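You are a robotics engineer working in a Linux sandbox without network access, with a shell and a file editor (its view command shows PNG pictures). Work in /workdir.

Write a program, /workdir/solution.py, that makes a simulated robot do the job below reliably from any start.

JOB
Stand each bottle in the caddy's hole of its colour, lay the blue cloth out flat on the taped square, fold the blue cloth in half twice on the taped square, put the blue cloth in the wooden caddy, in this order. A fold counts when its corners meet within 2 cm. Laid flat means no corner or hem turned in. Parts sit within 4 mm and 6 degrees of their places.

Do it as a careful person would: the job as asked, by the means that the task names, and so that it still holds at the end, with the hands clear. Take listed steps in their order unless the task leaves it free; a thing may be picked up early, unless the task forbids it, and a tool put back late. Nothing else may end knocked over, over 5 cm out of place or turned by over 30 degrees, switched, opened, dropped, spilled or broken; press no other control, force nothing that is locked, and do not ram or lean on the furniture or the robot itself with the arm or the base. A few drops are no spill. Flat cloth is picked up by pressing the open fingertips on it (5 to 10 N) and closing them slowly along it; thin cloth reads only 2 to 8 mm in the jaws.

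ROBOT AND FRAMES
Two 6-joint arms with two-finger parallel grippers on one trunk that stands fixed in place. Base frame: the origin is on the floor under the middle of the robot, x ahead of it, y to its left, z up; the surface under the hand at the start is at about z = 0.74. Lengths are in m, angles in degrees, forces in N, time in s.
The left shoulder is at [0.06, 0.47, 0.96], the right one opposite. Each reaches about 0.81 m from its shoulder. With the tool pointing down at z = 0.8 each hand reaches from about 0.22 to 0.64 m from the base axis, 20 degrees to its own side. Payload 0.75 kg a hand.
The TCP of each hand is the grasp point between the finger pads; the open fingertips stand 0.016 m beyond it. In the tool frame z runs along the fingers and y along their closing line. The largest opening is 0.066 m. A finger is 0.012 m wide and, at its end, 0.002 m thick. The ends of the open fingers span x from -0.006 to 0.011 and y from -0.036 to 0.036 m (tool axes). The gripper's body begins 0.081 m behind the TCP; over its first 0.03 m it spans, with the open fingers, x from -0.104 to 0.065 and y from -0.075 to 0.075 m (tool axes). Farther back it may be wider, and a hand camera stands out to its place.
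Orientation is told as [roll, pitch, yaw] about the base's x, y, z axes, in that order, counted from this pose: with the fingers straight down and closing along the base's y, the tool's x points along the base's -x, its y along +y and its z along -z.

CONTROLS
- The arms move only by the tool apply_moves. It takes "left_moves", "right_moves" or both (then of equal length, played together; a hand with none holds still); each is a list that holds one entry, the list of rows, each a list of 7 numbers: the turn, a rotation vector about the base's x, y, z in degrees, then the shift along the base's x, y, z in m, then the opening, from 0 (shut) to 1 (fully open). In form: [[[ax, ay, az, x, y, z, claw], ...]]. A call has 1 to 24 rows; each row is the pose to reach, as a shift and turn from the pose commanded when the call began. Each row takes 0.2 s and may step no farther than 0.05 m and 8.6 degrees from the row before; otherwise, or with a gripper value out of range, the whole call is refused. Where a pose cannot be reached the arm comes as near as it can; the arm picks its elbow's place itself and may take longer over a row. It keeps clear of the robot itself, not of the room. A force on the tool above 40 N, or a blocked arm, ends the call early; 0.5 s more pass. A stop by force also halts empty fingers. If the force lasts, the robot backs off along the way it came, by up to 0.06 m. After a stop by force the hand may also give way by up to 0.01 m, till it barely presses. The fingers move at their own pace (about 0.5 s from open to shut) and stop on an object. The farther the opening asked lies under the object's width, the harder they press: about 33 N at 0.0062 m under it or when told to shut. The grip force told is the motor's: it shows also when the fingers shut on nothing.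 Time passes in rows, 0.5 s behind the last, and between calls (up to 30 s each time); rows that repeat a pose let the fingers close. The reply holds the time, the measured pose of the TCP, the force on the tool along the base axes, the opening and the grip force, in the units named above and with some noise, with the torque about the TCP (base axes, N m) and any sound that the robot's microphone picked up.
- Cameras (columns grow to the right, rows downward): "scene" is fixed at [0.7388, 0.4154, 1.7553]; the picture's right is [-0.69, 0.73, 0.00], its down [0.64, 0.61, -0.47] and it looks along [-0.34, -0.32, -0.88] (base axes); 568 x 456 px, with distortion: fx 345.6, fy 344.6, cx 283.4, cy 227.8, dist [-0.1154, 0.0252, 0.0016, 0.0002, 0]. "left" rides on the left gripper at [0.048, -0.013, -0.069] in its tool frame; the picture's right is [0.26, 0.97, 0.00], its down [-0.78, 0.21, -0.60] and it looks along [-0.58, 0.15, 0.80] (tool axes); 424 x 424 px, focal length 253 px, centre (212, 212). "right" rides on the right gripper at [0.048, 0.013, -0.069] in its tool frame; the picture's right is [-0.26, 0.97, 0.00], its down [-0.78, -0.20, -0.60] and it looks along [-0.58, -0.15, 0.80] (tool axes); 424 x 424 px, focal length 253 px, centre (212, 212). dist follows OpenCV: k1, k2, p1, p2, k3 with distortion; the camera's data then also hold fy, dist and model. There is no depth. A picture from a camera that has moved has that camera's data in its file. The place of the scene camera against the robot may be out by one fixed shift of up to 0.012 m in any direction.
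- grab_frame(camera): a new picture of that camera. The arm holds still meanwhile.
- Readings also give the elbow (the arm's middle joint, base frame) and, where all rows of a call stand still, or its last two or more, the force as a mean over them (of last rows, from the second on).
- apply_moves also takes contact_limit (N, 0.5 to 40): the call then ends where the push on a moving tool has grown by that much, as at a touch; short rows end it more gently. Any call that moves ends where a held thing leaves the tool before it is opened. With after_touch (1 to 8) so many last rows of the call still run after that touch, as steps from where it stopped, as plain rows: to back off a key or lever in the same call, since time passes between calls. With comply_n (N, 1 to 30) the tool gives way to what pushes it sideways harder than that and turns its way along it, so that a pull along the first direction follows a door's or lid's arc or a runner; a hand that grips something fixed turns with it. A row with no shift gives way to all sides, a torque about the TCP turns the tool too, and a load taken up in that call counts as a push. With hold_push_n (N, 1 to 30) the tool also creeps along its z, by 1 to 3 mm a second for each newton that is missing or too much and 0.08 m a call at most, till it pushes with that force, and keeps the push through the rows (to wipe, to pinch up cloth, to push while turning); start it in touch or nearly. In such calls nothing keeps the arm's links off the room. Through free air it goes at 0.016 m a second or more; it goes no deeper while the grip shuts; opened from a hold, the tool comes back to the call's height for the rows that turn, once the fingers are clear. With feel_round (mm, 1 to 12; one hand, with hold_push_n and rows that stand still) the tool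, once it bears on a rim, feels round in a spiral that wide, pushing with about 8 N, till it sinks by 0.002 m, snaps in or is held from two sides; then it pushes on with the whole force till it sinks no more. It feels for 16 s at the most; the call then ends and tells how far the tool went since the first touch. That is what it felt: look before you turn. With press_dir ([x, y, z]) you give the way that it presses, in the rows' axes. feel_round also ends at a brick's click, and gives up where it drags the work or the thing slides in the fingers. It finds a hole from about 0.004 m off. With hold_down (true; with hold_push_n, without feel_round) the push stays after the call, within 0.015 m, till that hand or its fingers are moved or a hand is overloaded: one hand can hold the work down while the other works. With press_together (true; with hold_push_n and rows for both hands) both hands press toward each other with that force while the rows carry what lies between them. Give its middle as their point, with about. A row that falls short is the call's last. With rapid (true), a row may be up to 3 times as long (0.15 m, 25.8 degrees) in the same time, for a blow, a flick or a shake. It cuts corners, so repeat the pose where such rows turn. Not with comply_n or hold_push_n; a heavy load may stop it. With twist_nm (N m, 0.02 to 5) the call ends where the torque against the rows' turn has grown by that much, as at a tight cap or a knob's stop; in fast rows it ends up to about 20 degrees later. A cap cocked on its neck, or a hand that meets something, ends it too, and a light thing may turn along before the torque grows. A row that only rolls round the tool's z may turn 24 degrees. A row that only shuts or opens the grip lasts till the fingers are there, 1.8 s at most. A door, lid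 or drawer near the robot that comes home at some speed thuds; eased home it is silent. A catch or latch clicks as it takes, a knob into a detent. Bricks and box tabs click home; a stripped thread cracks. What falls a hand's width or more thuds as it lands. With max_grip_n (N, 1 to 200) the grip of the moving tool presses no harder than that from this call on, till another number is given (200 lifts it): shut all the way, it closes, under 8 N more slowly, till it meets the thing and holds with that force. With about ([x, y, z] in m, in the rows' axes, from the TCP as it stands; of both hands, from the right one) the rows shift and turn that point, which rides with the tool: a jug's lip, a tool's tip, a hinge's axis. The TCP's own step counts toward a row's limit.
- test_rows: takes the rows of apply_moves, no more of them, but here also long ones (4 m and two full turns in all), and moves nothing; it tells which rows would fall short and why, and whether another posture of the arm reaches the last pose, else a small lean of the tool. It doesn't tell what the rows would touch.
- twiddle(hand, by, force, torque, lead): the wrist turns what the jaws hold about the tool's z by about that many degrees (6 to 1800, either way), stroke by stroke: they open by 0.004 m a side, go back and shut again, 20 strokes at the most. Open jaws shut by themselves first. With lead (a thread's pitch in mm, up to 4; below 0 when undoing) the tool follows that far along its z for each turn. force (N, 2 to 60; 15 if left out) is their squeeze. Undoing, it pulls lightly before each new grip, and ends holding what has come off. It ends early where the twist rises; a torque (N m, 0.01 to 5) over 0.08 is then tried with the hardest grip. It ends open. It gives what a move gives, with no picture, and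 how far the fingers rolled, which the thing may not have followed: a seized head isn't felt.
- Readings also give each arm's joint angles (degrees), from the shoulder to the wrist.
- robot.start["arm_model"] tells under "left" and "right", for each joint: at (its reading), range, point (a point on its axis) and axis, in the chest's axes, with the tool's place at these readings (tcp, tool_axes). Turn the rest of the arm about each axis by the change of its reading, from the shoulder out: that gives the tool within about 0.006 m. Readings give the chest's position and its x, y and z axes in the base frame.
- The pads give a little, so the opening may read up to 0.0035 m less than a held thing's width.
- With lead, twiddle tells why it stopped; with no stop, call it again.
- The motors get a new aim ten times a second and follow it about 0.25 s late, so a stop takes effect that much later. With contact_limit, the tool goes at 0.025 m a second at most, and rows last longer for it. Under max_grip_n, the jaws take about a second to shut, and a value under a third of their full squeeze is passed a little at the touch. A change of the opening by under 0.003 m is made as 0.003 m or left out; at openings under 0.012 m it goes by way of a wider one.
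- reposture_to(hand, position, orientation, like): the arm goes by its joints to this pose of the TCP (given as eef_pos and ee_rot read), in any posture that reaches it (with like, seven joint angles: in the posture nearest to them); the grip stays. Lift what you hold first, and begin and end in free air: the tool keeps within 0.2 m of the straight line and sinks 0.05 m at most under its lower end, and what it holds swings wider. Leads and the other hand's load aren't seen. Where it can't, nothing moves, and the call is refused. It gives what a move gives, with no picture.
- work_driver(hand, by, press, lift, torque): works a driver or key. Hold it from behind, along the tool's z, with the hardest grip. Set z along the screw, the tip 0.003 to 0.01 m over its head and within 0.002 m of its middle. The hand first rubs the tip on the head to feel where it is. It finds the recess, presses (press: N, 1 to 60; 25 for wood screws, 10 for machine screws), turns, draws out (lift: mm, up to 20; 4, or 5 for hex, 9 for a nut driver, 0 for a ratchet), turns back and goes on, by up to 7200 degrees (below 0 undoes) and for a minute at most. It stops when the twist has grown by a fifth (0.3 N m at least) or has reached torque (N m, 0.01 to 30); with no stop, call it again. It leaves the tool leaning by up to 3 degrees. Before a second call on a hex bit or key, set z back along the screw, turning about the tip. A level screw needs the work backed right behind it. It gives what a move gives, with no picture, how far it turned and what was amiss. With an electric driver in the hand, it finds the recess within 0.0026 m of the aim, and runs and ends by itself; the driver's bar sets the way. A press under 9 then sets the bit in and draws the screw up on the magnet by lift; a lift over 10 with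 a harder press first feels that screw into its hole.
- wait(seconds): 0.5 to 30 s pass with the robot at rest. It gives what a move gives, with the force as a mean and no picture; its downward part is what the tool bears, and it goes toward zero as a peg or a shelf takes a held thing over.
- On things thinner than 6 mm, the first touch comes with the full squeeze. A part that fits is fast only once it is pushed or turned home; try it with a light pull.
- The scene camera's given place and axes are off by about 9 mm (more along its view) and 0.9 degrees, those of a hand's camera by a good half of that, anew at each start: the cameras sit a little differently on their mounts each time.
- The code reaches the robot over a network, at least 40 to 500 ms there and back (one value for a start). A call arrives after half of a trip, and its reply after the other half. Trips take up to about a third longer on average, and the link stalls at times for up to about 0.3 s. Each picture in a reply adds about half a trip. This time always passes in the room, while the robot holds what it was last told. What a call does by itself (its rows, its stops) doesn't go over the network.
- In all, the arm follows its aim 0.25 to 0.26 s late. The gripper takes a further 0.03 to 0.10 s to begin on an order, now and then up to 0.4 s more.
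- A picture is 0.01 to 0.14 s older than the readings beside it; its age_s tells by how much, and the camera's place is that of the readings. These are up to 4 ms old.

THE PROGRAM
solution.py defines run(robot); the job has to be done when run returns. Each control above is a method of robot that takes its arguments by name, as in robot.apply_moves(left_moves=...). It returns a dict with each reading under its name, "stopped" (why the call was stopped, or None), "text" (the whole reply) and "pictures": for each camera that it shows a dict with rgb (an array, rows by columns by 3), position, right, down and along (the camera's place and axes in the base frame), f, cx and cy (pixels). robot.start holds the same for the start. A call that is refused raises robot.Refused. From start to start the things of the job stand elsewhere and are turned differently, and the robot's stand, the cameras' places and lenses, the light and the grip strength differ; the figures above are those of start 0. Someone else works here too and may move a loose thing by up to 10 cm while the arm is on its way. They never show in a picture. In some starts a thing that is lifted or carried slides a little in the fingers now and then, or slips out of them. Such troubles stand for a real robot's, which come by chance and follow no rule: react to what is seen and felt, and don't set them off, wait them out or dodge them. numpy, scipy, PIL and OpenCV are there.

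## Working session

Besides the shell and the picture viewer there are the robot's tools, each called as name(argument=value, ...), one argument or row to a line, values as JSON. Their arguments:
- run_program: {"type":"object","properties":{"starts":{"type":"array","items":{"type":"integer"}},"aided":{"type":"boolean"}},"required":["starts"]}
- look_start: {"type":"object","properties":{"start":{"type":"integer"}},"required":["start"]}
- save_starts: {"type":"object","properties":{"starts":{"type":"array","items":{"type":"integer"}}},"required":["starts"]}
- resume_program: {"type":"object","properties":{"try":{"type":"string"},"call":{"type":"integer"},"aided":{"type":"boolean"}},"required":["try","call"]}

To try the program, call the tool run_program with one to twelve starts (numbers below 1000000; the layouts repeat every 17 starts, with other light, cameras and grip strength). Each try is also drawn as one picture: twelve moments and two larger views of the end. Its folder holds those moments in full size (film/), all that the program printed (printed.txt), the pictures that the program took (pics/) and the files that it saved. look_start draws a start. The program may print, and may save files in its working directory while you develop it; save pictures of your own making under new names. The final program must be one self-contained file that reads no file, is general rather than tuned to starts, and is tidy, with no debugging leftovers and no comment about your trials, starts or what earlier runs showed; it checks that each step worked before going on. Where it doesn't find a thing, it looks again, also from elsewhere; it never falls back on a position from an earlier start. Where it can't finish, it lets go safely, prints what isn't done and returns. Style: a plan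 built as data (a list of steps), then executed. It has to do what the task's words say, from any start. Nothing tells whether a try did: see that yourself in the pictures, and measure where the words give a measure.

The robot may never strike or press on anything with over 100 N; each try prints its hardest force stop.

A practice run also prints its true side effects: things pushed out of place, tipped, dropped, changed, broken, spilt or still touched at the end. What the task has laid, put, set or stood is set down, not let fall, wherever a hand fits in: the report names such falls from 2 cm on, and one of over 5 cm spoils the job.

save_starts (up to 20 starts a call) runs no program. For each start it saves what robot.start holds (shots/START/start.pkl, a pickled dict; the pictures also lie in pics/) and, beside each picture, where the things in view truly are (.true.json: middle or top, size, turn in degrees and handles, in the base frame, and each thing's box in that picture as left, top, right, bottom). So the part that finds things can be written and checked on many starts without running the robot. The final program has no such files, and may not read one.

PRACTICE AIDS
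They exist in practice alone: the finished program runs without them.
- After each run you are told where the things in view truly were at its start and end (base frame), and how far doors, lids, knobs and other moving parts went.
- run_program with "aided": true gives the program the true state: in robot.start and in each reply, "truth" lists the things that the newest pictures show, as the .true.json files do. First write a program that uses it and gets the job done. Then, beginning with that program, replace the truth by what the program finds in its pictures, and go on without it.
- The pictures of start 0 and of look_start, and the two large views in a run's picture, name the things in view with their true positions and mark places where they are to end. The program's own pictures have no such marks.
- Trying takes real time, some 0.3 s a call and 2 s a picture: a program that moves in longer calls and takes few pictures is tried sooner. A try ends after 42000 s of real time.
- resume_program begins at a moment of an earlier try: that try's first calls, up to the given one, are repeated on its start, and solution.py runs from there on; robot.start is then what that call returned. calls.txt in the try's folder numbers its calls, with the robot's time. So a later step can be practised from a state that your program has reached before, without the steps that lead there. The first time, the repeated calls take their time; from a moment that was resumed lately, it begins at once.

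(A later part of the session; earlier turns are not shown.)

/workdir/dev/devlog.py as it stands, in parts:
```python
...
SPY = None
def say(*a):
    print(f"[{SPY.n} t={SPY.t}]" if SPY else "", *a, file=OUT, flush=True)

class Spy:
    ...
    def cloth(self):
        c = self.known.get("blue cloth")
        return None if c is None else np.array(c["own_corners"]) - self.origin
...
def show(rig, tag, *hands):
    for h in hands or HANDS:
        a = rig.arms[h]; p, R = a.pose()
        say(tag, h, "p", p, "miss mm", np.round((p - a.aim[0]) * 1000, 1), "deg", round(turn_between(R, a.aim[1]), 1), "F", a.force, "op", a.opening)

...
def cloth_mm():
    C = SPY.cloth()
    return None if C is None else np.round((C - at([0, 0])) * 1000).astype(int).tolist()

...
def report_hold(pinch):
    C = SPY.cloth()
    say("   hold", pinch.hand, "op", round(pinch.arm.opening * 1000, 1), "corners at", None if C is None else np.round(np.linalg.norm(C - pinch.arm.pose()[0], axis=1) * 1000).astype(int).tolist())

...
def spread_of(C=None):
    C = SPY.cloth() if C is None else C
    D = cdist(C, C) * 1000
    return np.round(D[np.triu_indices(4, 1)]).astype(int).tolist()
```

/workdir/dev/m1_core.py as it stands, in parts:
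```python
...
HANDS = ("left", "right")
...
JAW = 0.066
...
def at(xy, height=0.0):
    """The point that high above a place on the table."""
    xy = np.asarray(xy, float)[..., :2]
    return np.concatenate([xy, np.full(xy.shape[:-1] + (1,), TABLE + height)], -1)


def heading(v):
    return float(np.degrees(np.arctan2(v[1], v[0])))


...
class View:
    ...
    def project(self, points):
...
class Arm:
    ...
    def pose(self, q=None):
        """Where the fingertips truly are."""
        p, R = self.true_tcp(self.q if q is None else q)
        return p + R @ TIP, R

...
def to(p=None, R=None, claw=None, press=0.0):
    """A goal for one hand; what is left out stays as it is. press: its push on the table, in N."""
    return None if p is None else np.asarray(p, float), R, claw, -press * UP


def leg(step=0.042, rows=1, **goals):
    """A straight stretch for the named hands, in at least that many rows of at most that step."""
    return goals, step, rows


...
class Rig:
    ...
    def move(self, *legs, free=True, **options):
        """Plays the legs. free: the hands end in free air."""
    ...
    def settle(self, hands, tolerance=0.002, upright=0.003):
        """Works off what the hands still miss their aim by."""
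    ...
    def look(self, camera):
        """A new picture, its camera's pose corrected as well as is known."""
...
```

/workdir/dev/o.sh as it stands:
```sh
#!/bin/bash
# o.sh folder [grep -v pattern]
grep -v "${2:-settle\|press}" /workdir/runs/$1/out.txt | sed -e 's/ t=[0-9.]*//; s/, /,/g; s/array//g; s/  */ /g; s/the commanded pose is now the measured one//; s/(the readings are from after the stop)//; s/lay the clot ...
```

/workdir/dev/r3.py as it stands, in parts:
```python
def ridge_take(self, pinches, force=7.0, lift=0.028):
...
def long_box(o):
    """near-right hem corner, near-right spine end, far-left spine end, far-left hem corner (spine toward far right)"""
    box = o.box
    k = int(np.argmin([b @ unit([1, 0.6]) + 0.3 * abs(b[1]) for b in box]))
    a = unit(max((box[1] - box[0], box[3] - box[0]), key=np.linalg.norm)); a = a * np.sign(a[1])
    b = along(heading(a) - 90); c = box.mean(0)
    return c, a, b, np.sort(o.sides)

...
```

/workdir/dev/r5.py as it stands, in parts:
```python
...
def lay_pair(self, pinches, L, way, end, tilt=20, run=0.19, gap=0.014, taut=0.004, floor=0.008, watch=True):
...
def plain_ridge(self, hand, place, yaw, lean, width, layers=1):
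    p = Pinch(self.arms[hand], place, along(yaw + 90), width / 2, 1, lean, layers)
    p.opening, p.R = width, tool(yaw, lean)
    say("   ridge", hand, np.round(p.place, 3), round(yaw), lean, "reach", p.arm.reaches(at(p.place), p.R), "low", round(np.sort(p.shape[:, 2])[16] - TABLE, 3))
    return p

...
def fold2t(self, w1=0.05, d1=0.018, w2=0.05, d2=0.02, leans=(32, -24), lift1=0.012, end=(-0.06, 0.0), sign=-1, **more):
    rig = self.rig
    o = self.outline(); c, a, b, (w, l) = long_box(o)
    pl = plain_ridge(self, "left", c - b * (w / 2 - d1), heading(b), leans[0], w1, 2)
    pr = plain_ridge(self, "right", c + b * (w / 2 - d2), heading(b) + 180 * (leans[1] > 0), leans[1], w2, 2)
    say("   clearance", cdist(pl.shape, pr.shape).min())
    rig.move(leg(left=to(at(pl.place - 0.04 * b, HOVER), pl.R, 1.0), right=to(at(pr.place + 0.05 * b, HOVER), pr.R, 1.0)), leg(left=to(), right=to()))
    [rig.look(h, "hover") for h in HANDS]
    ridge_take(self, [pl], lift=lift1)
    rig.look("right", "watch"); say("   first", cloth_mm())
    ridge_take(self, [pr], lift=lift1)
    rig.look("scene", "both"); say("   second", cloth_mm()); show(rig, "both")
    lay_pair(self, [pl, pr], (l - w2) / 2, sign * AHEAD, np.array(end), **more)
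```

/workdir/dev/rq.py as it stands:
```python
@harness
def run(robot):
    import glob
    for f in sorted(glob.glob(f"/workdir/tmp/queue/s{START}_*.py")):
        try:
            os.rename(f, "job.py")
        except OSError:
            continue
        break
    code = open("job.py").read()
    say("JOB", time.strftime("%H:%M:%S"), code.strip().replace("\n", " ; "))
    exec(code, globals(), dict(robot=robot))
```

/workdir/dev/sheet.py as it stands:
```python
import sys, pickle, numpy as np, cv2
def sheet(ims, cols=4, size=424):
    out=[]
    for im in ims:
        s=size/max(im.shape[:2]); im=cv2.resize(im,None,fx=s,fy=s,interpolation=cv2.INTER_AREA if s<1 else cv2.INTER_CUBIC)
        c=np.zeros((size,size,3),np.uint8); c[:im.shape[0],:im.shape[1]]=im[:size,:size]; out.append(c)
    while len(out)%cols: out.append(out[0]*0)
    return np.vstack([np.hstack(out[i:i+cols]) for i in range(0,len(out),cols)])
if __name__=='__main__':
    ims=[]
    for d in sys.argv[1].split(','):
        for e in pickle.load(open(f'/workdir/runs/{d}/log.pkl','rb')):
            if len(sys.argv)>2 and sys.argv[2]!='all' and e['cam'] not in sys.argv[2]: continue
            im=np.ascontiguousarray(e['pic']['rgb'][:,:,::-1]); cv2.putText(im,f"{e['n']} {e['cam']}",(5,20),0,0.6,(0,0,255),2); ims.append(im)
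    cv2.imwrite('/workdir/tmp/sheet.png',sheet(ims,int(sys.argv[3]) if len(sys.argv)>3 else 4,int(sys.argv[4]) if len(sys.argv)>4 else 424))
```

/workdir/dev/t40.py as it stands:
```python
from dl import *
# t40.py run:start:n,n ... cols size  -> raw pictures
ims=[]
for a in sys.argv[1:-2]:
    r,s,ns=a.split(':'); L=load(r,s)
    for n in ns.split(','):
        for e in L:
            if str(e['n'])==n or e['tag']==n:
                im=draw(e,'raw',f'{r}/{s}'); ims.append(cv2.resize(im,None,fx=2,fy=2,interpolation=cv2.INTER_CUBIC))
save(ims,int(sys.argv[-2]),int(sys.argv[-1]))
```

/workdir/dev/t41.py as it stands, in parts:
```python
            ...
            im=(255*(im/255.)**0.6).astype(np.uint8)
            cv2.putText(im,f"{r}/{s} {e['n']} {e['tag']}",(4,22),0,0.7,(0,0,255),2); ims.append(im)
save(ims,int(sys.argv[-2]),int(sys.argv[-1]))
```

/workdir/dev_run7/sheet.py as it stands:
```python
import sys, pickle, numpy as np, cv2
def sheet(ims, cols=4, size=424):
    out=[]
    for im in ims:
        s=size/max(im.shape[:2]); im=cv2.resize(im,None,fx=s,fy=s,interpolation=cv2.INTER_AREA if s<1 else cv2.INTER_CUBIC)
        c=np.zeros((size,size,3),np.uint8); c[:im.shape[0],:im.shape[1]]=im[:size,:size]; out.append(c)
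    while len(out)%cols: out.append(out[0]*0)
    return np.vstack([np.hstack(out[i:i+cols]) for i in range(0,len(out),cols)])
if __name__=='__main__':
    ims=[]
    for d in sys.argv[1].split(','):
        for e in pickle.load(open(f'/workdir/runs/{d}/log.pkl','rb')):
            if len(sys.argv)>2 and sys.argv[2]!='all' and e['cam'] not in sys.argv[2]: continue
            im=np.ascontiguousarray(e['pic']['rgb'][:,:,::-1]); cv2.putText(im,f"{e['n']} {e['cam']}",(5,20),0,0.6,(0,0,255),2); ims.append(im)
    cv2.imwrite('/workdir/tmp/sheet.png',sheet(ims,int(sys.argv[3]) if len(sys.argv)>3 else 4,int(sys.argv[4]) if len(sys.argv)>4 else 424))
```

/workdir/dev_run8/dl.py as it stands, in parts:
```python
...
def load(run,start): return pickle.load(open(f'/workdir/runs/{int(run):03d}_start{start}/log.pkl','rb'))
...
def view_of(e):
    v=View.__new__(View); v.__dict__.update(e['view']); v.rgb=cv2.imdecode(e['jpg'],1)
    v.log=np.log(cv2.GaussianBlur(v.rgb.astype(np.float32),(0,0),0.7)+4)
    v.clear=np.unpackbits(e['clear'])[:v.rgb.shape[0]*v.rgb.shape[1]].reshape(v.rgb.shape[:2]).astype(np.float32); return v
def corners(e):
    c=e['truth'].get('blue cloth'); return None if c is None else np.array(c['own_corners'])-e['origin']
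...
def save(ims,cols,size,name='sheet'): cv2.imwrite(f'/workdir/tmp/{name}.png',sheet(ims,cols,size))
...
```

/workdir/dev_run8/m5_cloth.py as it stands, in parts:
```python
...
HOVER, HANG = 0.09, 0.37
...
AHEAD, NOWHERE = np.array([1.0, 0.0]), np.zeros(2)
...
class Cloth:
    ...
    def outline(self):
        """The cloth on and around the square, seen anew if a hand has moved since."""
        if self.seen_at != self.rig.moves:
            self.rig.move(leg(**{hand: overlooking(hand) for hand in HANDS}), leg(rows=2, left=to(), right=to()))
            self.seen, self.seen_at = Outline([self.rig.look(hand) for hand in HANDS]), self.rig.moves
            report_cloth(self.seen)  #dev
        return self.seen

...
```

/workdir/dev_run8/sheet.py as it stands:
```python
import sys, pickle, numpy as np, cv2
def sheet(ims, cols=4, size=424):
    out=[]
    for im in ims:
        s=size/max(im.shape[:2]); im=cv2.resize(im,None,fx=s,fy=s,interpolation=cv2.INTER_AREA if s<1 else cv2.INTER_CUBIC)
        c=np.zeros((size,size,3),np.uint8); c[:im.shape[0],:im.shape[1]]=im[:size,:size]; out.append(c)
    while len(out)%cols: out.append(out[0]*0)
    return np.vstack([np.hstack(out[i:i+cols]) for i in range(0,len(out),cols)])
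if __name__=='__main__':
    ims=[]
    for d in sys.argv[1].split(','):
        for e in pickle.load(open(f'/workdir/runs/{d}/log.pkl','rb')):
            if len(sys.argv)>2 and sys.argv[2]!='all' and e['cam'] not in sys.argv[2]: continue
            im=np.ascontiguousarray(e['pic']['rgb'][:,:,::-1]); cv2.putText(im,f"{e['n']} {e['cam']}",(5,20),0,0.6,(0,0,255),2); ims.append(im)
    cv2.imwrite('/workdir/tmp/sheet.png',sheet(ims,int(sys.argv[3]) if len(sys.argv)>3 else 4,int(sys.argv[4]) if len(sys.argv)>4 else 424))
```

View /workdir/tmp/sheet.png

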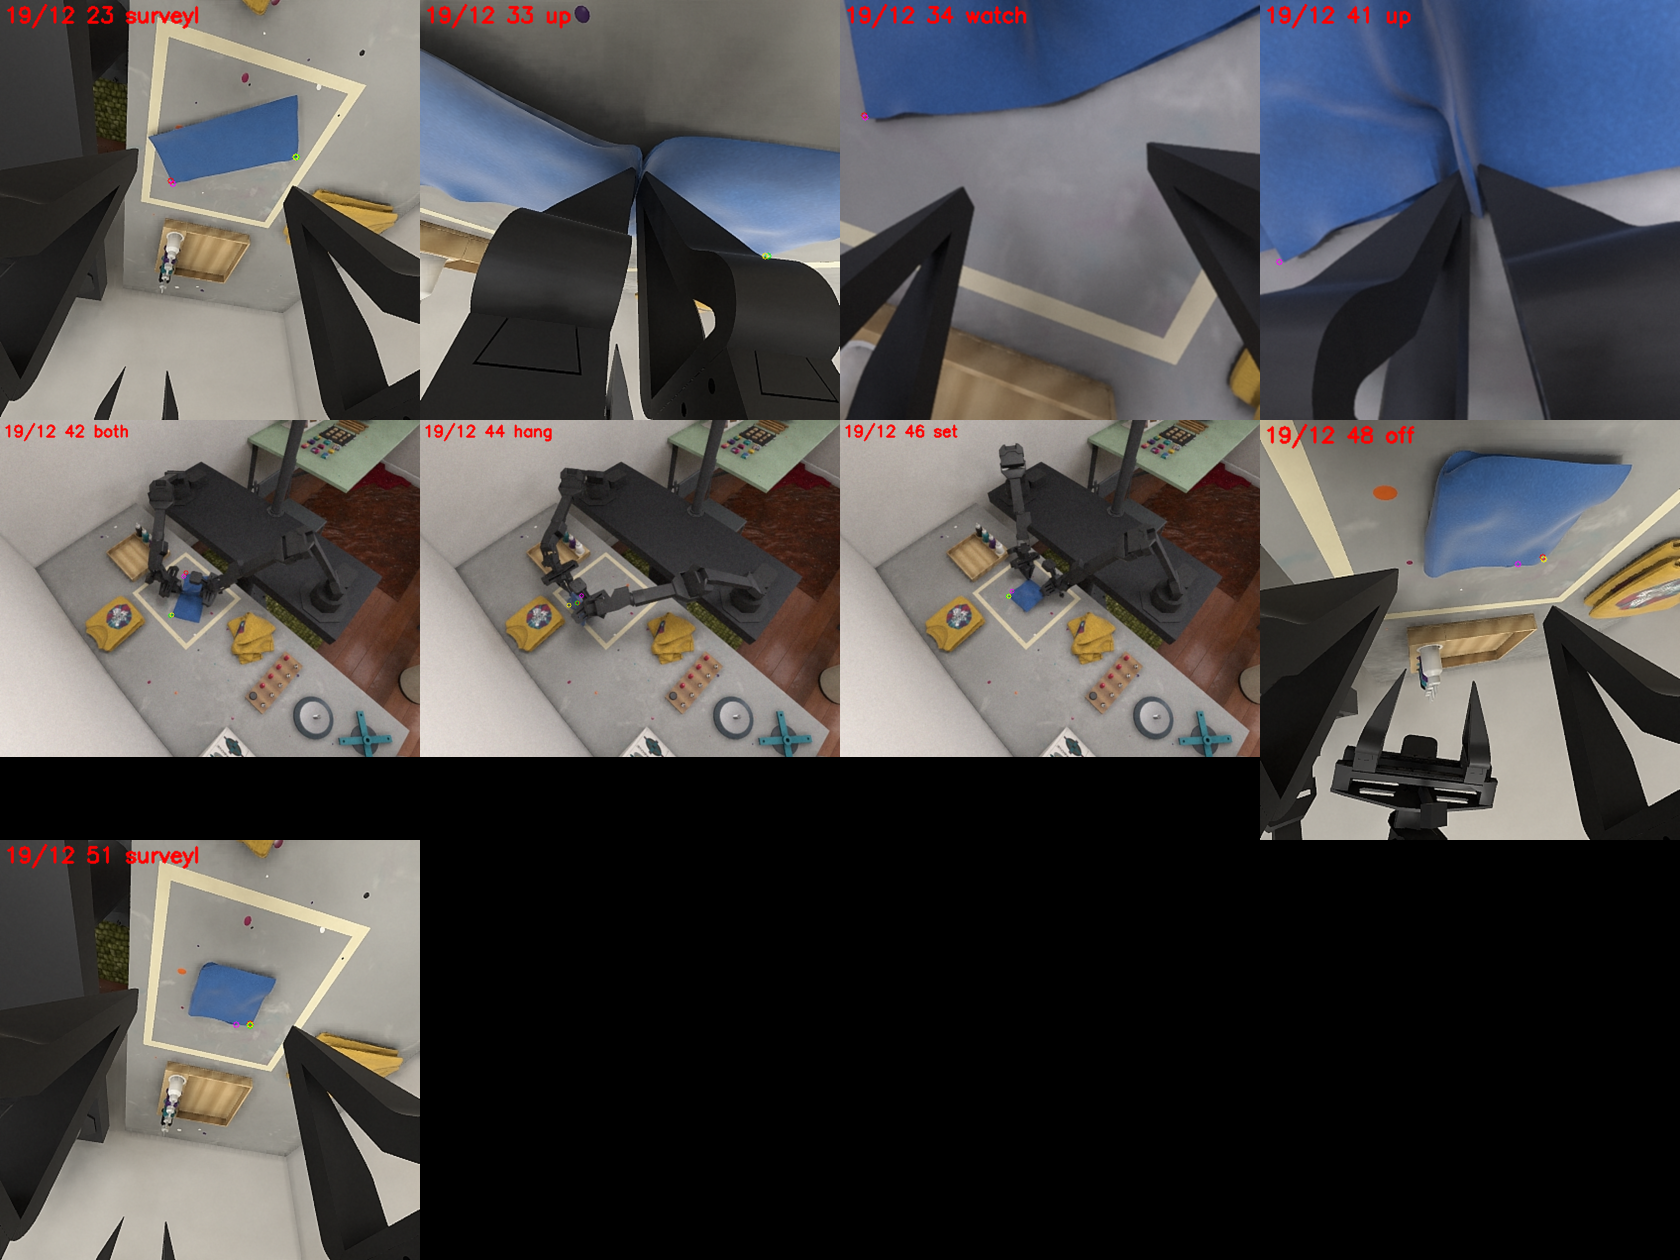

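```bash
cd /workdir/dev; sed -n '198,202p' ../runs/019_start12/calls.txt | cut -c1-100; cat >> r5.py <<'EOF'

def along_mm(a, b, c):
    C = SPY.cloth()[:, :2] - c
    return np.round(np.c_[C @ a, C @ b] * 1000).astype(int).tolist()

def air_take(self, p, height, lift, steps=0):
    rig, h = self.rig, p.hand
    goal = lambda z, w=p.opening: {h: to(at(p.place, z), p.R, w / JAW)}
    rig.move(leg(0.03, **goal(0.035)), leg(0.01, **goal(height + 0.008)))
    rig.settle([h], 0.0015, 0.0015)
    rig.move(leg(0.004, **goal(height)), free=False)
    rig.look(h, "down"); show(rig, "down", h)
    for w in np.linspace(p.opening, 0, steps + 2)[1:]:
        for rows in (3, 1):
            with suppress(Stopped):
                rig.move(leg(rows=rows, **goal(height, w)), leg(**{h: to()}), free=False, max_grip_n=200)
                break
        if steps: rig.look(h, "closing")
    p.grip = p.arm.pose()[0][:2]
    rig.move(leg(0.012, rows=2, **{h: to(at(p.grip, lift))}))
    rig.look(h, "up"); report_hold(p)

def fold2u(self, pre=(), w1=0.062, d1=0.035, w2=0.04, d2=0.014, leans=(32, -28), lift1=0.03, force=7.0, h2=0.005, end=(-0.06, 0.0), sign=-1, steps=0, lay=True, **more):
    rig = self.rig
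    o = self.outline(); c, a, b, (w, l) = long_box(o)
    say("   halved", along_mm(a, b, c))
    pl = plain_ridge(self, "left", c - b * (w / 2 - d1), heading(b), leans[0], w1, 2)
    pr = plain_ridge(self, "right", c + b * (w / 2 - d2), heading(b) + 180 * (leans[1] > 0), leans[1], w2, 2)
    say("   clearance", cdist(pl.shape, pr.shape).min())
    rig.move(leg(left=to(at(pl.place - 0.04 * b, HOVER), pl.R, 1.0), right=to(at(pr.place + 0.05 * b, HOVER), pr.R, 1.0)), leg(left=to(), right=to()))
    [rig.look(h, "hover") for h in HANDS]
    for d, width in pre:
        p = plain_ridge(self, "left", c - b * (w / 2 - d), heading(b), 24, width, 2)
        ridge_take(self, [p], force, lift=0.02)
        rig.move(leg(0.012, left=to(at(p.grip, 0.008))), leg(rows=2, left=to(claw=0.022 / JAW)), leg(left=to()), leg(0.02, left=to(at(p.grip, 0.05))), leg(left=to(at(pl.place, 0.05), pl.R, w1 / JAW)))
        rig.look("right", "watch"); say("   pre", along_mm(a, b, c))
    ridge_take(self, [pl], force, lift=lift1)
    rig.look("right", "watch"); say("   first", along_mm(a, b, c))
    if h2 is None:
        ridge_take(self, [pr], force, lift=lift1)
    else:
        air_take(self, pr, h2, lift1, steps)
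    say("   second", along_mm(a, b, c))
    if lay:
        lay_pair(self, [pl, pr], (l - w2) / 2, sign * AHEAD, np.array(end), floor=0.011, **more)
        self.outline(); say(spread_of())
EOF
python3 build.py r1.py r2.py r3.py r4.py r5.py rq.py; ./q.sh 12 008_start12 176 'fold2u(cloth, steps=1, lay=False)'
```

```text
198 274.7 s apply_moves
199 274.8 s grab_frame
200 274.9 s grab_frame
201 280.2 s apply_moves
202 280.2 s grab_frame
['m1_core.py', 'm2_see_bottles.py', 'm3_see_cloth.py', 'm4_bottles.py', 'm5_cloth.py', 'm6_plan.py', 'devlog.py', 'r1.py', 'r2.py', 'r3.py', 'r4.py', 'r5.py', 'rq.py'] 2407 lines
```

resume_program(
  try="019_start12",
  call=200,
  aided=true,
)

```text
start 12: the program ran to its end; ended at 302 s after 24 calls; force stops 0; side effects: kit towel is still touched; picture: runs/020_start12/film.png
truly, at the start (base frame, m): white squeeze bottle middle [0.323, -0.564, 0.794], turned -179.0 degrees; violet squeeze bottle middle [0.273, -0.246, 0.794], turned -94.0 degrees; teal squeeze bottle middle [0.274, -0.399, 0.794], turned -169.0 degrees; black squeeze bottle middle [0.286, -0.313, 0.794], turned 179.0 degrees; blue cloth middle [0.593, 0.301, 0.752], its own corners [[0.635, 0.321, 0.741], [0.625, 0.212, 0.741], [0.561, 0.204, 0.746], [0.503, 0.41, 0.741]], 47% lying open; taped square top [0.432, 0.0, 0.74], turned -90.0 degrees; wooden caddy top [0.475, -0.35, 0.745], turned -90.0 degrees; wooden caddy middle [0.447, -0.35, 0.756], turned -90.0 degrees; yellow t-shirt middle [0.367, 0.338, 0.762], its own corners (two of the hem, then the upper outer ends) [[0.344, 0.389, 0.743], [0.373, 0.334, 0.742], [0.305, 0.306, 0.741], [0.482, 0.382, 0.741]], the middle of its top edge [0.402, 0.293, 0.742], 22% lying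 open; folded yellow t-shirt middle [0.755, -0.113, 0.771], turned -89.0 degrees; folded yellow t-shirt middle [0.753, -0.11, 0.75], turned -91.0 degrees
truly, at the end (base frame, m): white squeeze bottle middle [0.363, -0.266, 0.799], turned -106.0 degrees; teal squeeze bottle middle [0.364, -0.379, 0.799], turned -140.0 degrees; black squeeze bottle middle [0.364, -0.434, 0.799], turned -178.0 degrees; blue cloth middle [0.402, 0.033, 0.749], its own corners [[0.307, -0.06, 0.741], [0.527, 0.079, 0.741], [0.522, 0.078, 0.743], [0.313, -0.061, 0.747]], 42% lying open; taped square top [0.432, 0.0, 0.74], turned -90.0 degrees; wooden caddy top [0.475, -0.35, 0.745], turned -90.0 degrees; yellow t-shirt middle [0.367, 0.338, 0.762], its own corners (two of the hem, then the upper outer ends) [[0.344, 0.389, 0.743], [0.373, 0.334, 0.742], [0.305, 0.306, 0.741], [0.482, 0.382, 0.741]], the middle of its top edge [0.402, 0.293, 0.742], 22% lying open; folded yellow t-shirt middle [0.753, -0.11, 0.75], turned -91.0 degrees; wooden caddy middle [0.447, -0.35, 0.756], turned -90.0 degrees; folded yellow t-shirt middle [0.755, -0.113, 0.771], turned -89.0 degrees
```

```bash
cd /workdir; dev/o.sh 020_start12; python3 dev/t40.py 20:12:up,watch,down,closing 3 420
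```

```text
[0] JOB 06:05:39 rig,bottles,cloth = resumed(robot,"008_start12",176) ; fold2u(cloth,steps=1,lay=False)
[4] SURVEY open 0.52 [[-107,-102,1],[132,34,1],[129,36,3],[-101,-103,8]] area 0.48 [[127,280],-58,[9,7,10,5]]
[4] halved [[-141,56],[134,65],[132,62],[-136,60]]
[4] ridge left [-0.031 0.043] -58 32 reach False low 0.023
[4] ridge right [ 0.01 -0.023] -58 -28 reach True low 0.029
[4] clearance 0.03866402847951261
[12] shut left off [ 1.2 -1.3] slid [-0.4 -1.3] F [-2.2 4.1 10.5] 0.004
[14] hold left op 4.0 corners at [140,137,131,135]
[15] first [[-134,13],[126,9],[122,6],[-129,17]]
[18] down right p [ 0.0101 -0.0218 0.7481] miss mm [0.4 1.1 3.1] deg 0.3 F [-2.6 -2. 3.8] op 0.04
[24] hold right op 0.0 corners at [140,135,131,134]
[24] second [[-134,11],[126,7],[121,6],[-130,15]]
[24] real seconds 179
```

View /workdir/tmp/sheet.png

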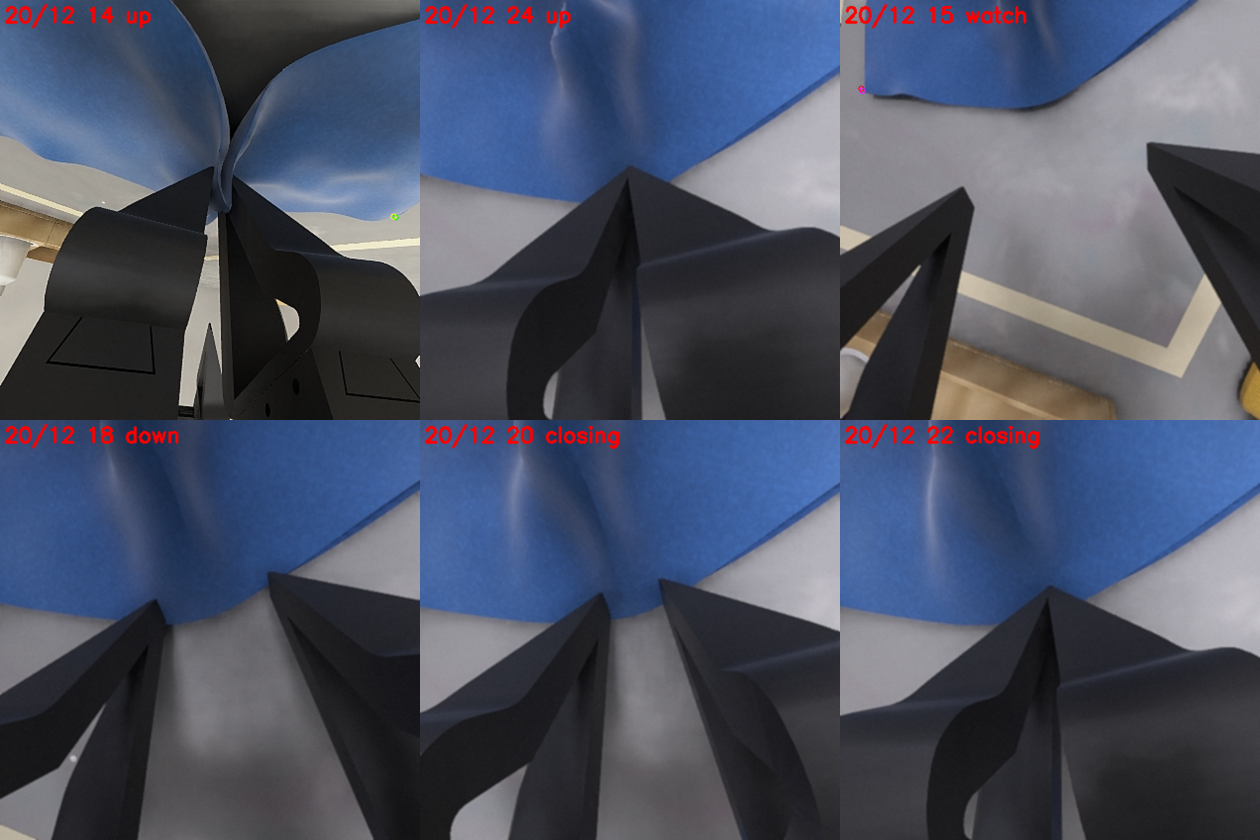

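```bash
cd /workdir/dev; cat >> r5.py <<'EOF'

def fold2s(self, w1=0.04, d1=0.02, w2=0.04, d2=0.022, leans=(30, -22), force=7.0, end=(-0.06, 0.0), sign=-1, lay=True, **more):
    rig = self.rig
    o = self.outline(); c, a, b, (w, l) = long_box(o)
    say("   halved", along_mm(a, b, c))
    pl = plain_ridge(self, "left", c - b * (w / 2 - d1), heading(b), leans[0], w1, 2)
    pr = plain_ridge(self, "right", c + b * (w / 2 - d2), heading(b) + 180 * (leans[1] > 0), leans[1], w2, 2)
    say("   clearance", cdist(pl.shape, pr.shape).min())
    rig.move(leg(left=to(at(pl.place - 0.02 * b, HOVER), pl.R, 1.0), right=to(at(pr.place + 0.03 * b, HOVER), pr.R, 1.0)), leg(left=to(), right=to()))
    [rig.look(h, "hover") for h in HANDS]
    ridge_take(self, [pl, pr], force, lift=0.02)
    say("   second", along_mm(a, b, c))
    if lay:
        lay_pair(self, [pl, pr], (l - w2) / 2, sign * AHEAD, np.array(end), floor=0.011, **more)
        self.outline(); say(spread_of())
EOF
python3 build.py r1.py r2.py r3.py r4.py r5.py rq.py; ./q.sh 12 008_start12 176 'fold2s(cloth)'
```

```text
['m1_core.py', 'm2_see_bottles.py', 'm3_see_cloth.py', 'm4_bottles.py', 'm5_cloth.py', 'm6_plan.py', 'devlog.py', 'r1.py', 'r2.py', 'r3.py', 'r4.py', 'r5.py', 'rq.py'] 2422 lines
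```

resume_program(
  try="019_start12",
  call=200,
  aided=true,
)

```text
start 12: the program ran to its end; ended at 314 s after 24 calls; force stops 0; side effects: none; picture: runs/021_start12/film.png
truly, at the start (base frame, m): white squeeze bottle middle [0.323, -0.564, 0.794], turned -179.0 degrees; violet squeeze bottle middle [0.273, -0.246, 0.794], turned -94.0 degrees; teal squeeze bottle middle [0.274, -0.399, 0.794], turned -169.0 degrees; black squeeze bottle middle [0.286, -0.313, 0.794], turned 179.0 degrees; blue cloth middle [0.593, 0.301, 0.752], its own corners [[0.635, 0.321, 0.741], [0.625, 0.212, 0.741], [0.561, 0.204, 0.746], [0.503, 0.41, 0.741]], 47% lying open; taped square top [0.432, 0.0, 0.74], turned -90.0 degrees; wooden caddy top [0.475, -0.35, 0.745], turned -90.0 degrees; wooden caddy middle [0.447, -0.35, 0.756], turned -90.0 degrees; yellow t-shirt middle [0.367, 0.338, 0.762], its own corners (two of the hem, then the upper outer ends) [[0.344, 0.389, 0.743], [0.373, 0.334, 0.742], [0.305, 0.306, 0.741], [0.482, 0.382, 0.741]], the middle of its top edge [0.402, 0.293, 0.742], 22% lying open; folded yellow t-shirt middle [0.755, -0.113, 0.771], turned -89.0 degrees; folded yellow t-shirt middle [0.753, -0.11, 0.75], turned -91.0 degrees
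truly, at the end (base frame, m): white squeeze bottle middle [0.363, -0.266, 0.799], turned -106.0 degrees; violet squeeze bottle middle [0.363, -0.323, 0.799], turned -64.0 degrees; teal squeeze bottle middle [0.364, -0.379, 0.799], turned -140.0 degrees; black squeeze bottle middle [0.364, -0.434, 0.799], turned -178.0 degrees; blue cloth middle [0.422, -0.006, 0.749], its own corners [[0.486, -0.064, 0.741], [0.492, -0.065, 0.742], [0.488, -0.064, 0.744], [0.457, -0.041, 0.746]], 26% lying open; taped square top [0.432, 0.0, 0.74], turned -90.0 degrees; wooden caddy top [0.475, -0.35, 0.745], turned -90.0 degrees; yellow t-shirt middle [0.367, 0.338, 0.762], its own corners (two of the hem, then the upper outer ends) [[0.344, 0.389, 0.743], [0.373, 0.334, 0.742], [0.305, 0.306, 0.741], [0.482, 0.382, 0.741]], the middle of its top edge [0.402, 0.293, 0.742], 22% lying open; wooden caddy middle [0.447, -0.35, 0.756], turned -90.0 degrees
```

```bash
cd /workdir; dev/o.sh 021_start12; python3 dev/t40.py 21:12:up,off,surveyl 3 420
```

```text
[0] JOB 06:12:35 rig,bottles,cloth = resumed(robot,"008_start12",176) ; fold2s(cloth)
[4] SURVEY open 0.52 [[-107,-102,1],[132,34,1],[129,36,3],[-101,-103,8]] area 0.48 [[127,280],-58,[9,8,10,5]]
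[4] halved [[-141,56],[134,65],[133,62],[-136,60]]
[4] ridge left [-0.039 0.056] -58 30 reach False low 0.024
[4] ridge right [ 0.005 -0.016] -58 -22 reach True low 0.032
[4] clearance 0.03091822370147672
[11] shut left off [ 1.5 -1.5] slid [-0.2 -1.9] F [ 1.4 -0.8 10.5] 0.0019
[11] shut right off [-0.2 1.3] slid [-0.7 0.5] F [ 7.3 5.7 12.9] 0.0037
[13] hold left op 1.9 corners at [160,160,154,157]
[14] hold right op 3.4 corners at [124,120,115,120]
[14] second [[-125,61],[111,71],[107,66],[-121,61]]
[16] hang [[137,-68,19],[139,-64,23],[155,-68,34],[129,-75,41]] [6,23,24,20,23,28]
[16] hang left p [0.1328 0.0373 0.8747] miss mm [ 2.8 -4.3 0.9] deg 5.4 F [-15.5 9.3 -0.3] op 0.0019
[16] hang right p [ 0.1352 -0.0383 0.8845] miss mm [ 5.2 3.3 10.6] deg 12.1 F [2.4 3. 2.4] op 0.0034
[18] set [[54,-63,1],[60,-63,2],[56,-62,4],[25,-39,7]] [6,4,38,5,43,39]
[18] set left p [-0.0605 0.0445 0.7559] miss mm [-0.5 2.8 4.9] deg 0.5 F [ 0.6 -1.4 1.3] op 0.0019
[18] set right p [-0.0608 -0.0432 0.7524] miss mm [-0.8 -1.5 1.4] deg 0.5 F [1.2 3.2 2.4] op 0.0034
[20] off [[54,-64,1],[60,-65,2],[56,-64,4],[25,-41,6]] [6,4,37,5,43,39]
[24] SURVEY open 0.26 [[54,-64,1],[60,-65,2],[56,-64,4],[25,-41,6]] area 0.23 [[144,124],-3,[4,10,2,13]]
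[24] [6,4,37,5,43,39]
[24] real seconds 282
```

View /workdir/tmp/sheet.png

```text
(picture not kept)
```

```bash
cd /workdir
for s in 12 13 14 15 16 18 20 21; do echo "== $s"; grep -E "SPREAD|OPEN UP|hold|SURVEY|FOLD 1" runs/008_start$s/out.txt | sed '/FOLD 1/q' | sed -e 's/\[[0-9]* t=[0-9.]*\]//; s/, /,/g; s/array//g; s/  */ /g; s/corners at//; s/area.*\]\,-\?[0-9]*,/gaps/' | cut -c1-110 | tail -9; done
```

```text
== 12
 hold left op 2.5  [98,70,11,104]
 hold left op 2.2  [310,239,8,235]
 SURVEY open 0.47 [[-153,-55,1],[-84,38,1],[75,152,29],[-17,-85,1]] gaps[11,24,5,127]]
 SPREAD [([0.073,0.135]),([-0.008,-0.069])]
 hold left op 2.2  [286,168,42,221]
 hold right op 1.9  [141,127,243,14]
 SURVEY open 1.0 [[-150,-126,1],[-117,149,4],[133,114,1],[104,-147,8]] gaps[3,7,12,6]]
 SURVEY open 1.0 [[-150,-126,1],[-117,149,4],[133,115,1],[104,-147,8]] gaps[3,6,11,7]]
 FOLD 1
== 13
 SURVEY open 0.98 [[137,142,1],[125,-124,9],[-128,-126,7],[-109,140,18]] gaps[4,12,6,18]]
 SURVEY open 0.99 [[132,147,1],[121,-120,10],[-132,-122,7],[-115,145,15]] gaps[4,11,5,16]]
 SPREAD [([0.13,0.13]),([ 0.125,-0.102])]
 hold left op 2.1  [8,244,343,208]
 hold right op 1.9  [237,24,225,316]
 SURVEY open 0.97 [[127,128,1],[117,-133,6],[-136,-137,6],[-119,130,15]] gaps[2,14,8,16]]
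 SURVEY open 1.0 [[123,132,1],[115,-133,7],[-139,-134,6],[-123,134,15]] gaps[2,10,7,16]]
 SURVEY open 1.0 [[112,144,1],[103,-121,7],[-152,-121,6],[-136,151,12]] gaps[3,11,8,11]]
 FOLD 1
== 14
 hold right op 1.8  [6,225,271,209]
 SURVEY open 0.37 [[183,-153,23],[152,-26,5],[229,176,36],[156,24,30]] gaps[18,67,2,18]]
 SURVEY open 0.37 [[183,-153,23],[152,-26,5],[229,176,36],[156,24,30]] gaps[57,32,22,79]]
 SURVEY open 0.37 [[183,-153,23],[152,-26,5],[229,176,36],[156,24,30]] gaps[49,44,4,68]]
 SURVEY open 0.37 [[183,-153,23],[152,-26,5],[229,176,36],[156,24,30]] gaps[45,39,4,67]]
 SURVEY open 0.37 [[183,-153,23],[152,-26,5],[229,176,36],[156,24,30]] gaps[46,33,4,67]]
 hold left op 0.0  [299,224,183,178]
 SURVEY open 0.37 [[183,-153,23],[152,-26,5],[229,176,36],[156,24,30]] gaps[17,48,4,35]]
 SURVEY open 0.37 [[183,-153,23],[152,-26,5],[229,176,36],[156,24,30]] gaps[19,43,4,35]]
== 15
 OPEN UP left [-0.061 0.072] 1.7
 hold left op 2.0  [141,181,24,240]
 hold left op 2.0  [301,194,24,232]
 hold right op 1.0  [44,134,292,152]
 SURVEY open 0.52 [[90,-174,6],[28,-12,2],[89,185,16],[-47,20,6]] gaps[107,22,16,112]]
 SPREAD [([-0.034, 0.009]),([ 0.087,-0.15 ])]
 hold left op 1.8  [217,49,198,22]
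 hold right op 1.5  [24,157,338,210]
 SURVEY open 0.96 [[-133,-125,2],[113,-78,19],[120,153,5],[-148,120,8]] gaps[6,32,3,16]]
== 16
 SURVEY open 0.98 [[108,-128,1],[80,140,1],[-167,123,2],[-140,-134,20]] gaps[20,5,10,6]]
 SURVEY open 1.0 [[92,-149,1],[66,119,1],[-179,105,4],[-159,-162,16]] gaps[13,5,11,9]]
 OPEN UP left [-0.177 0.102] 1.3
 hold left op 2.3  [328,203,2,244]
 hold left op 2.3  [340,209,2,146]
 hold right op 2.1  [243,6,194,143]
 SURVEY open 0.98 [[-155,-115,1],[110,-114,1],[121,117,1],[-139,133,19]] gaps[6,14,18,15]]
 SURVEY open 0.99 [[-155,-115,1],[110,-114,1],[123,126,1],[-139,133,19]] gaps[6,14,10,14]]
 FOLD 1
== 18
 OPEN UP right [ 0.061 -0.098] 2.2
 hold right op 0.0  [197,242,292,278]
 SURVEY open 0.62 [[123,-16,6],[198,-46,1],[123,127,1],[-72,133,17]] gaps[15,8,43,23]]
 OPEN UP right [ 0.061 -0.098] 2.3
 hold right op 0.0  [190,235,287,276]
 SURVEY open 0.62 [[123,-16,6],[198,-46,1],[123,127,1],[-72,133,17]] gaps[23,7,43,39]]
 OPEN UP right [ 0.06 -0.099] 2.2
 hold right op 0.0  [190,235,286,276]
 SURVEY open 0.62 [[123,-16,6],[198,-46,1],[123,127,1],[-72,133,17]] gaps[24,6,43,38]]
== 20
 hold left op 2.4  [154,218,172,4]
 hold left op 2.4  [181,275,245,3]
 hold right op 2.2  [108,13,147,288]
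 SURVEY open 0.78 [[-71,7,1],[104,-176,1],[106,-46,1],[145,130,1]] gaps[46,98,2,7]]
 SPREAD [([0.13 ,0.121]),([-0.056, 0.015])]
 hold left op 2.2  [213,292,150,22]
 hold right op 1.4  [3,237,170,201]
 SURVEY open 0.98 [[-131,-133,10],[139,-116,1],[117,133,1],[-153,104,6]] gaps[9,10,10,11]]
 FOLD 1
== 21
 SURVEY open 0.98 [[-143,-110,1],[115,-75,11],[100,166,5],[-168,136,16]] gaps[7,23,8,9]]
 SURVEY open 0.98 [[-143,-110,1],[123,-79,8],[100,166,5],[-168,136,16]] gaps[6,14,9,9]]
 SURVEY open 0.99 [[-137,-115,1],[124,-80,13],[105,162,5],[-160,131,16]] gaps[6,23,11,10]]
 SPREAD [([-0.156, 0.115]),([-0.138,-0.098])]
 hold left op 1.7  [228,313,236,17]
 hold right op 1.7  [22,241,343,208]
 SURVEY open 0.98 [[-141,-113,1],[123,-92,13],[118,149,5],[-149,130,11]] gaps[5,23,11,11]]
 SURVEY open 0.99 [[-141,-113,1],[128,-97,7],[118,149,5],[-149,130,11]] gaps[4,15,10,11]]
 FOLD 1
```

```bash
cd /workdir/dev; cat > t42.py <<'EOF'
from dl import *
# t42.py run:start:tags/ns ... cols size radius -> crops around the cloth's corners
ims=[]; r0=int(sys.argv[-1])
for a in sys.argv[1:-3]:
    r,s,ns=a.split(':'); L=load(r,s)
    for n in ns.split(','):
        for e in L:
            if str(e['n'])==n or e['tag']==n:
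                v=view_of(e); c=corners(e); P=v.project(c); m=P.mean(0); rad=r0 if e['cam']=='scene' else 2*r0
                k=420/(2*rad); im=cv2.resize(cv2.getRectSubPix(np.ascontiguousarray(v.rgb[...,::-1]),(2*rad,2*rad),(float(m[0]),float(m[1]))),(420,420),interpolation=cv2.INTER_CUBIC)
                im=np.clip(im.astype(float)*1.3,0,255).astype(np.uint8)
                for i,p in enumerate(P): cv2.circle(im,tuple(int(x) for x in (p-m)*k+210),3,[(0,0,255),(0,255,0),(0,255,255),(255,0,255)][i],1)
                cv2.putText(im,f"{r}/{s} {e['n']} {e['tag']}",(4,18),0,0.6,(0,0,255),2); ims.append(im)
save(ims,int(sys.argv[-3]),int(sys.argv[-2]))
EOF
python3 t42.py 21:12:hang,set,off,24 19:12:44,48 3 420 32
```

```text
(no output)
```

View /workdir/tmp/sheet.png

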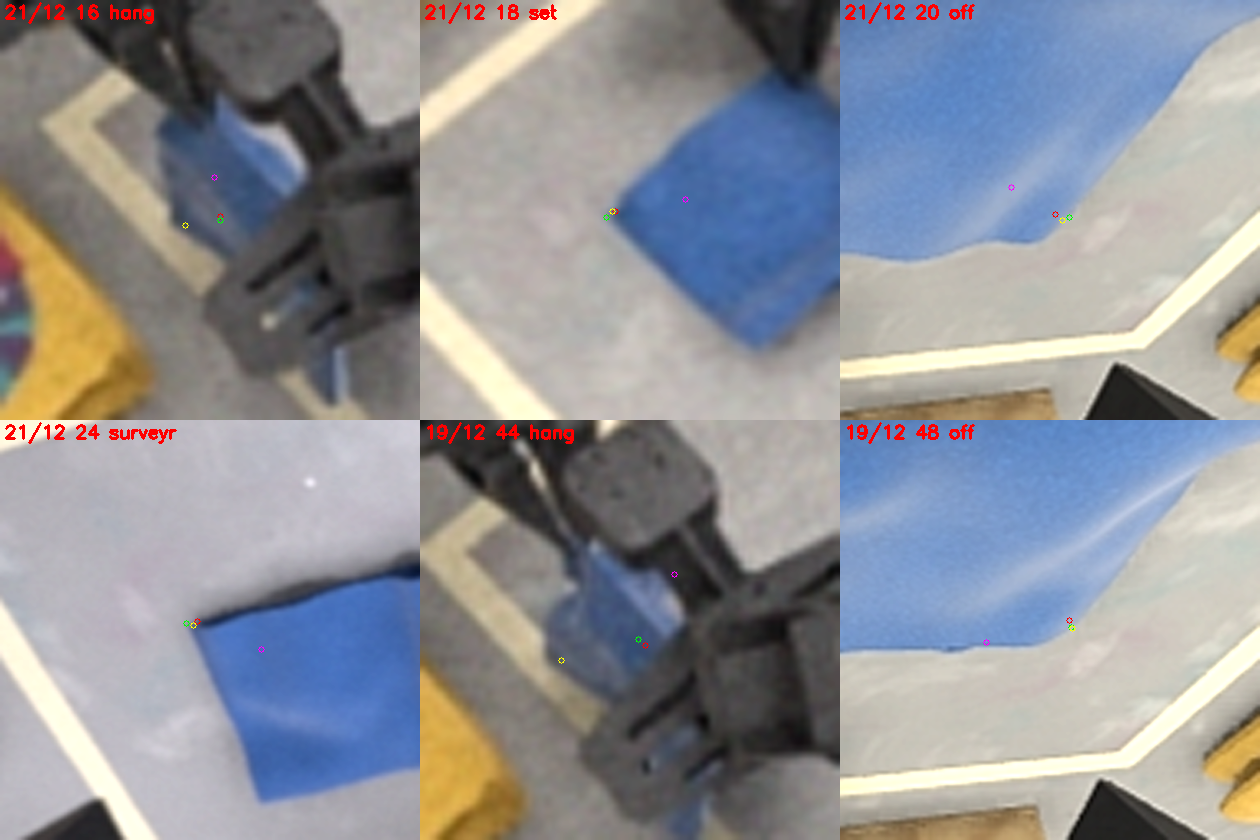

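```bash
cd /workdir/dev; grep -n "" ../runs/021_start12/calls.txt | sed -n '210,222p' | cut -c1-60; cat > r6.py <<'EOF'
def shift_both(self, d, dz=0.0, step=0.015):
    self.rig.move(leg(step, **{h: to(self.arms[h].aim[0] + np.r_[d, dz]) for h in HANDS}), free=False)
    self.rig.look("scene", "drag"); say("   drag", cloth_mm(), spread_of()); show(self.rig, "drag")

def holding(rig):
    for a in rig.arms.values():
        a.claw = 0.0
EOF
python3 build.py r1.py r2.py r3.py r4.py r5.py r6.py rq.py; ./q.sh 12 008_start12 176 'holding(rig); shift_both(cloth, [-0.03,0], 0.004); shift_both(cloth, [-0.03,0]); shift_both(cloth, [0,0.04]); shift_both(cloth, [-0.02,0.04])'
```

```text
210:210 286.8 s apply_moves
211:211 295.2 s apply_moves
212:212 296.3 s apply_moves
213:213 296.4 s grab_frame
214:214 296.5 s grab_frame
215:215 300.7 s apply_moves
216:216 300.8 s grab_frame
217:217 304.8 s apply_moves
218:218 304.8 s grab_frame
219:219 307.4 s apply_moves
220:220 307.5 s grab_frame
221:221 313.0 s apply_moves
222:222 313.9 s apply_moves
['m1_core.py', 'm2_see_bottles.py', 'm3_see_cloth.py', 'm4_bottles.py', 'm5_cloth.py', 'm6_plan.py', 'devlog.py', 'r1.py', 'r2.py', 'r3.py', 'r4.py', 'r5.py', 'r6.py', 'rq.py'] 2431 lines
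```

resume_program(
  try="021_start12",
  call=218,
  aided=true,
)

```text
start 12: the program ran to its end; ended at 312 s after 9 calls; force stops 0; side effects: kit towel is still touched; picture: runs/022_start12/film.png
truly, at the start (base frame, m): white squeeze bottle middle [0.323, -0.564, 0.794], turned -179.0 degrees; violet squeeze bottle middle [0.273, -0.246, 0.794], turned -94.0 degrees; teal squeeze bottle middle [0.274, -0.399, 0.794], turned -169.0 degrees; black squeeze bottle middle [0.286, -0.313, 0.794], turned 179.0 degrees; blue cloth middle [0.593, 0.301, 0.752], its own corners [[0.635, 0.321, 0.741], [0.625, 0.212, 0.741], [0.561, 0.204, 0.746], [0.503, 0.41, 0.741]], 47% lying open; taped square top [0.432, 0.0, 0.74], turned -90.0 degrees; wooden caddy top [0.475, -0.35, 0.745], turned -90.0 degrees; wooden caddy middle [0.447, -0.35, 0.756], turned -90.0 degrees; yellow t-shirt middle [0.367, 0.338, 0.762], its own corners (two of the hem, then the upper outer ends) [[0.344, 0.389, 0.743], [0.373, 0.334, 0.742], [0.305, 0.306, 0.741], [0.482, 0.382, 0.741]], the middle of its top edge [0.402, 0.293, 0.742], 22% lying open; folded yellow t-shirt middle [0.755, -0.113, 0.771], turned -89.0 degrees; folded yellow t-shirt middle [0.753, -0.11, 0.75], turned -91.0 degrees
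truly, at the end (base frame, m): white squeeze bottle middle [0.363, -0.266, 0.799], turned -106.0 degrees; violet squeeze bottle middle [0.363, -0.323, 0.799], turned -64.0 degrees; teal squeeze bottle middle [0.364, -0.379, 0.799], turned -140.0 degrees; black squeeze bottle middle [0.364, -0.434, 0.799], turned -178.0 degrees; blue cloth middle [0.339, 0.066, 0.749], its own corners [[0.398, 0.001, 0.741], [0.402, 0.002, 0.741], [0.397, 0.006, 0.744], [0.372, 0.026, 0.748]], 25% lying open; taped square top [0.432, 0.0, 0.74], turned -90.0 degrees; wooden caddy top [0.475, -0.35, 0.745], turned -90.0 degrees; yellow t-shirt middle [0.367, 0.338, 0.762], its own corners (two of the hem, then the upper outer ends) [[0.344, 0.389, 0.743], [0.373, 0.334, 0.742], [0.305, 0.306, 0.741], [0.482, 0.382, 0.741]], the middle of its top edge [0.402, 0.293, 0.742], 22% lying open; canvas post middle [0.342, 0.506, 0.766], turned 180.0 degrees; wooden caddy middle [0.447, -0.35, 0.756], turned -90.0 degrees; canvas post middle [0.392, 0.506, 0.766], turned 180.0 degrees; canvas post middle [0.442, 0.506, 0.766], turned 180.0 degrees; steel ball middle [0.342, 0.554, 0.76], turned 180.0 degrees; canvas post middle [0.492, 0.506, 0.766], turned 180.0 degrees; parts board middle [0.442, 0.53, 0.746], turned -90.0 degrees; steel ball middle [0.392, 0.554, 0.76], turned 180.0 degrees
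```

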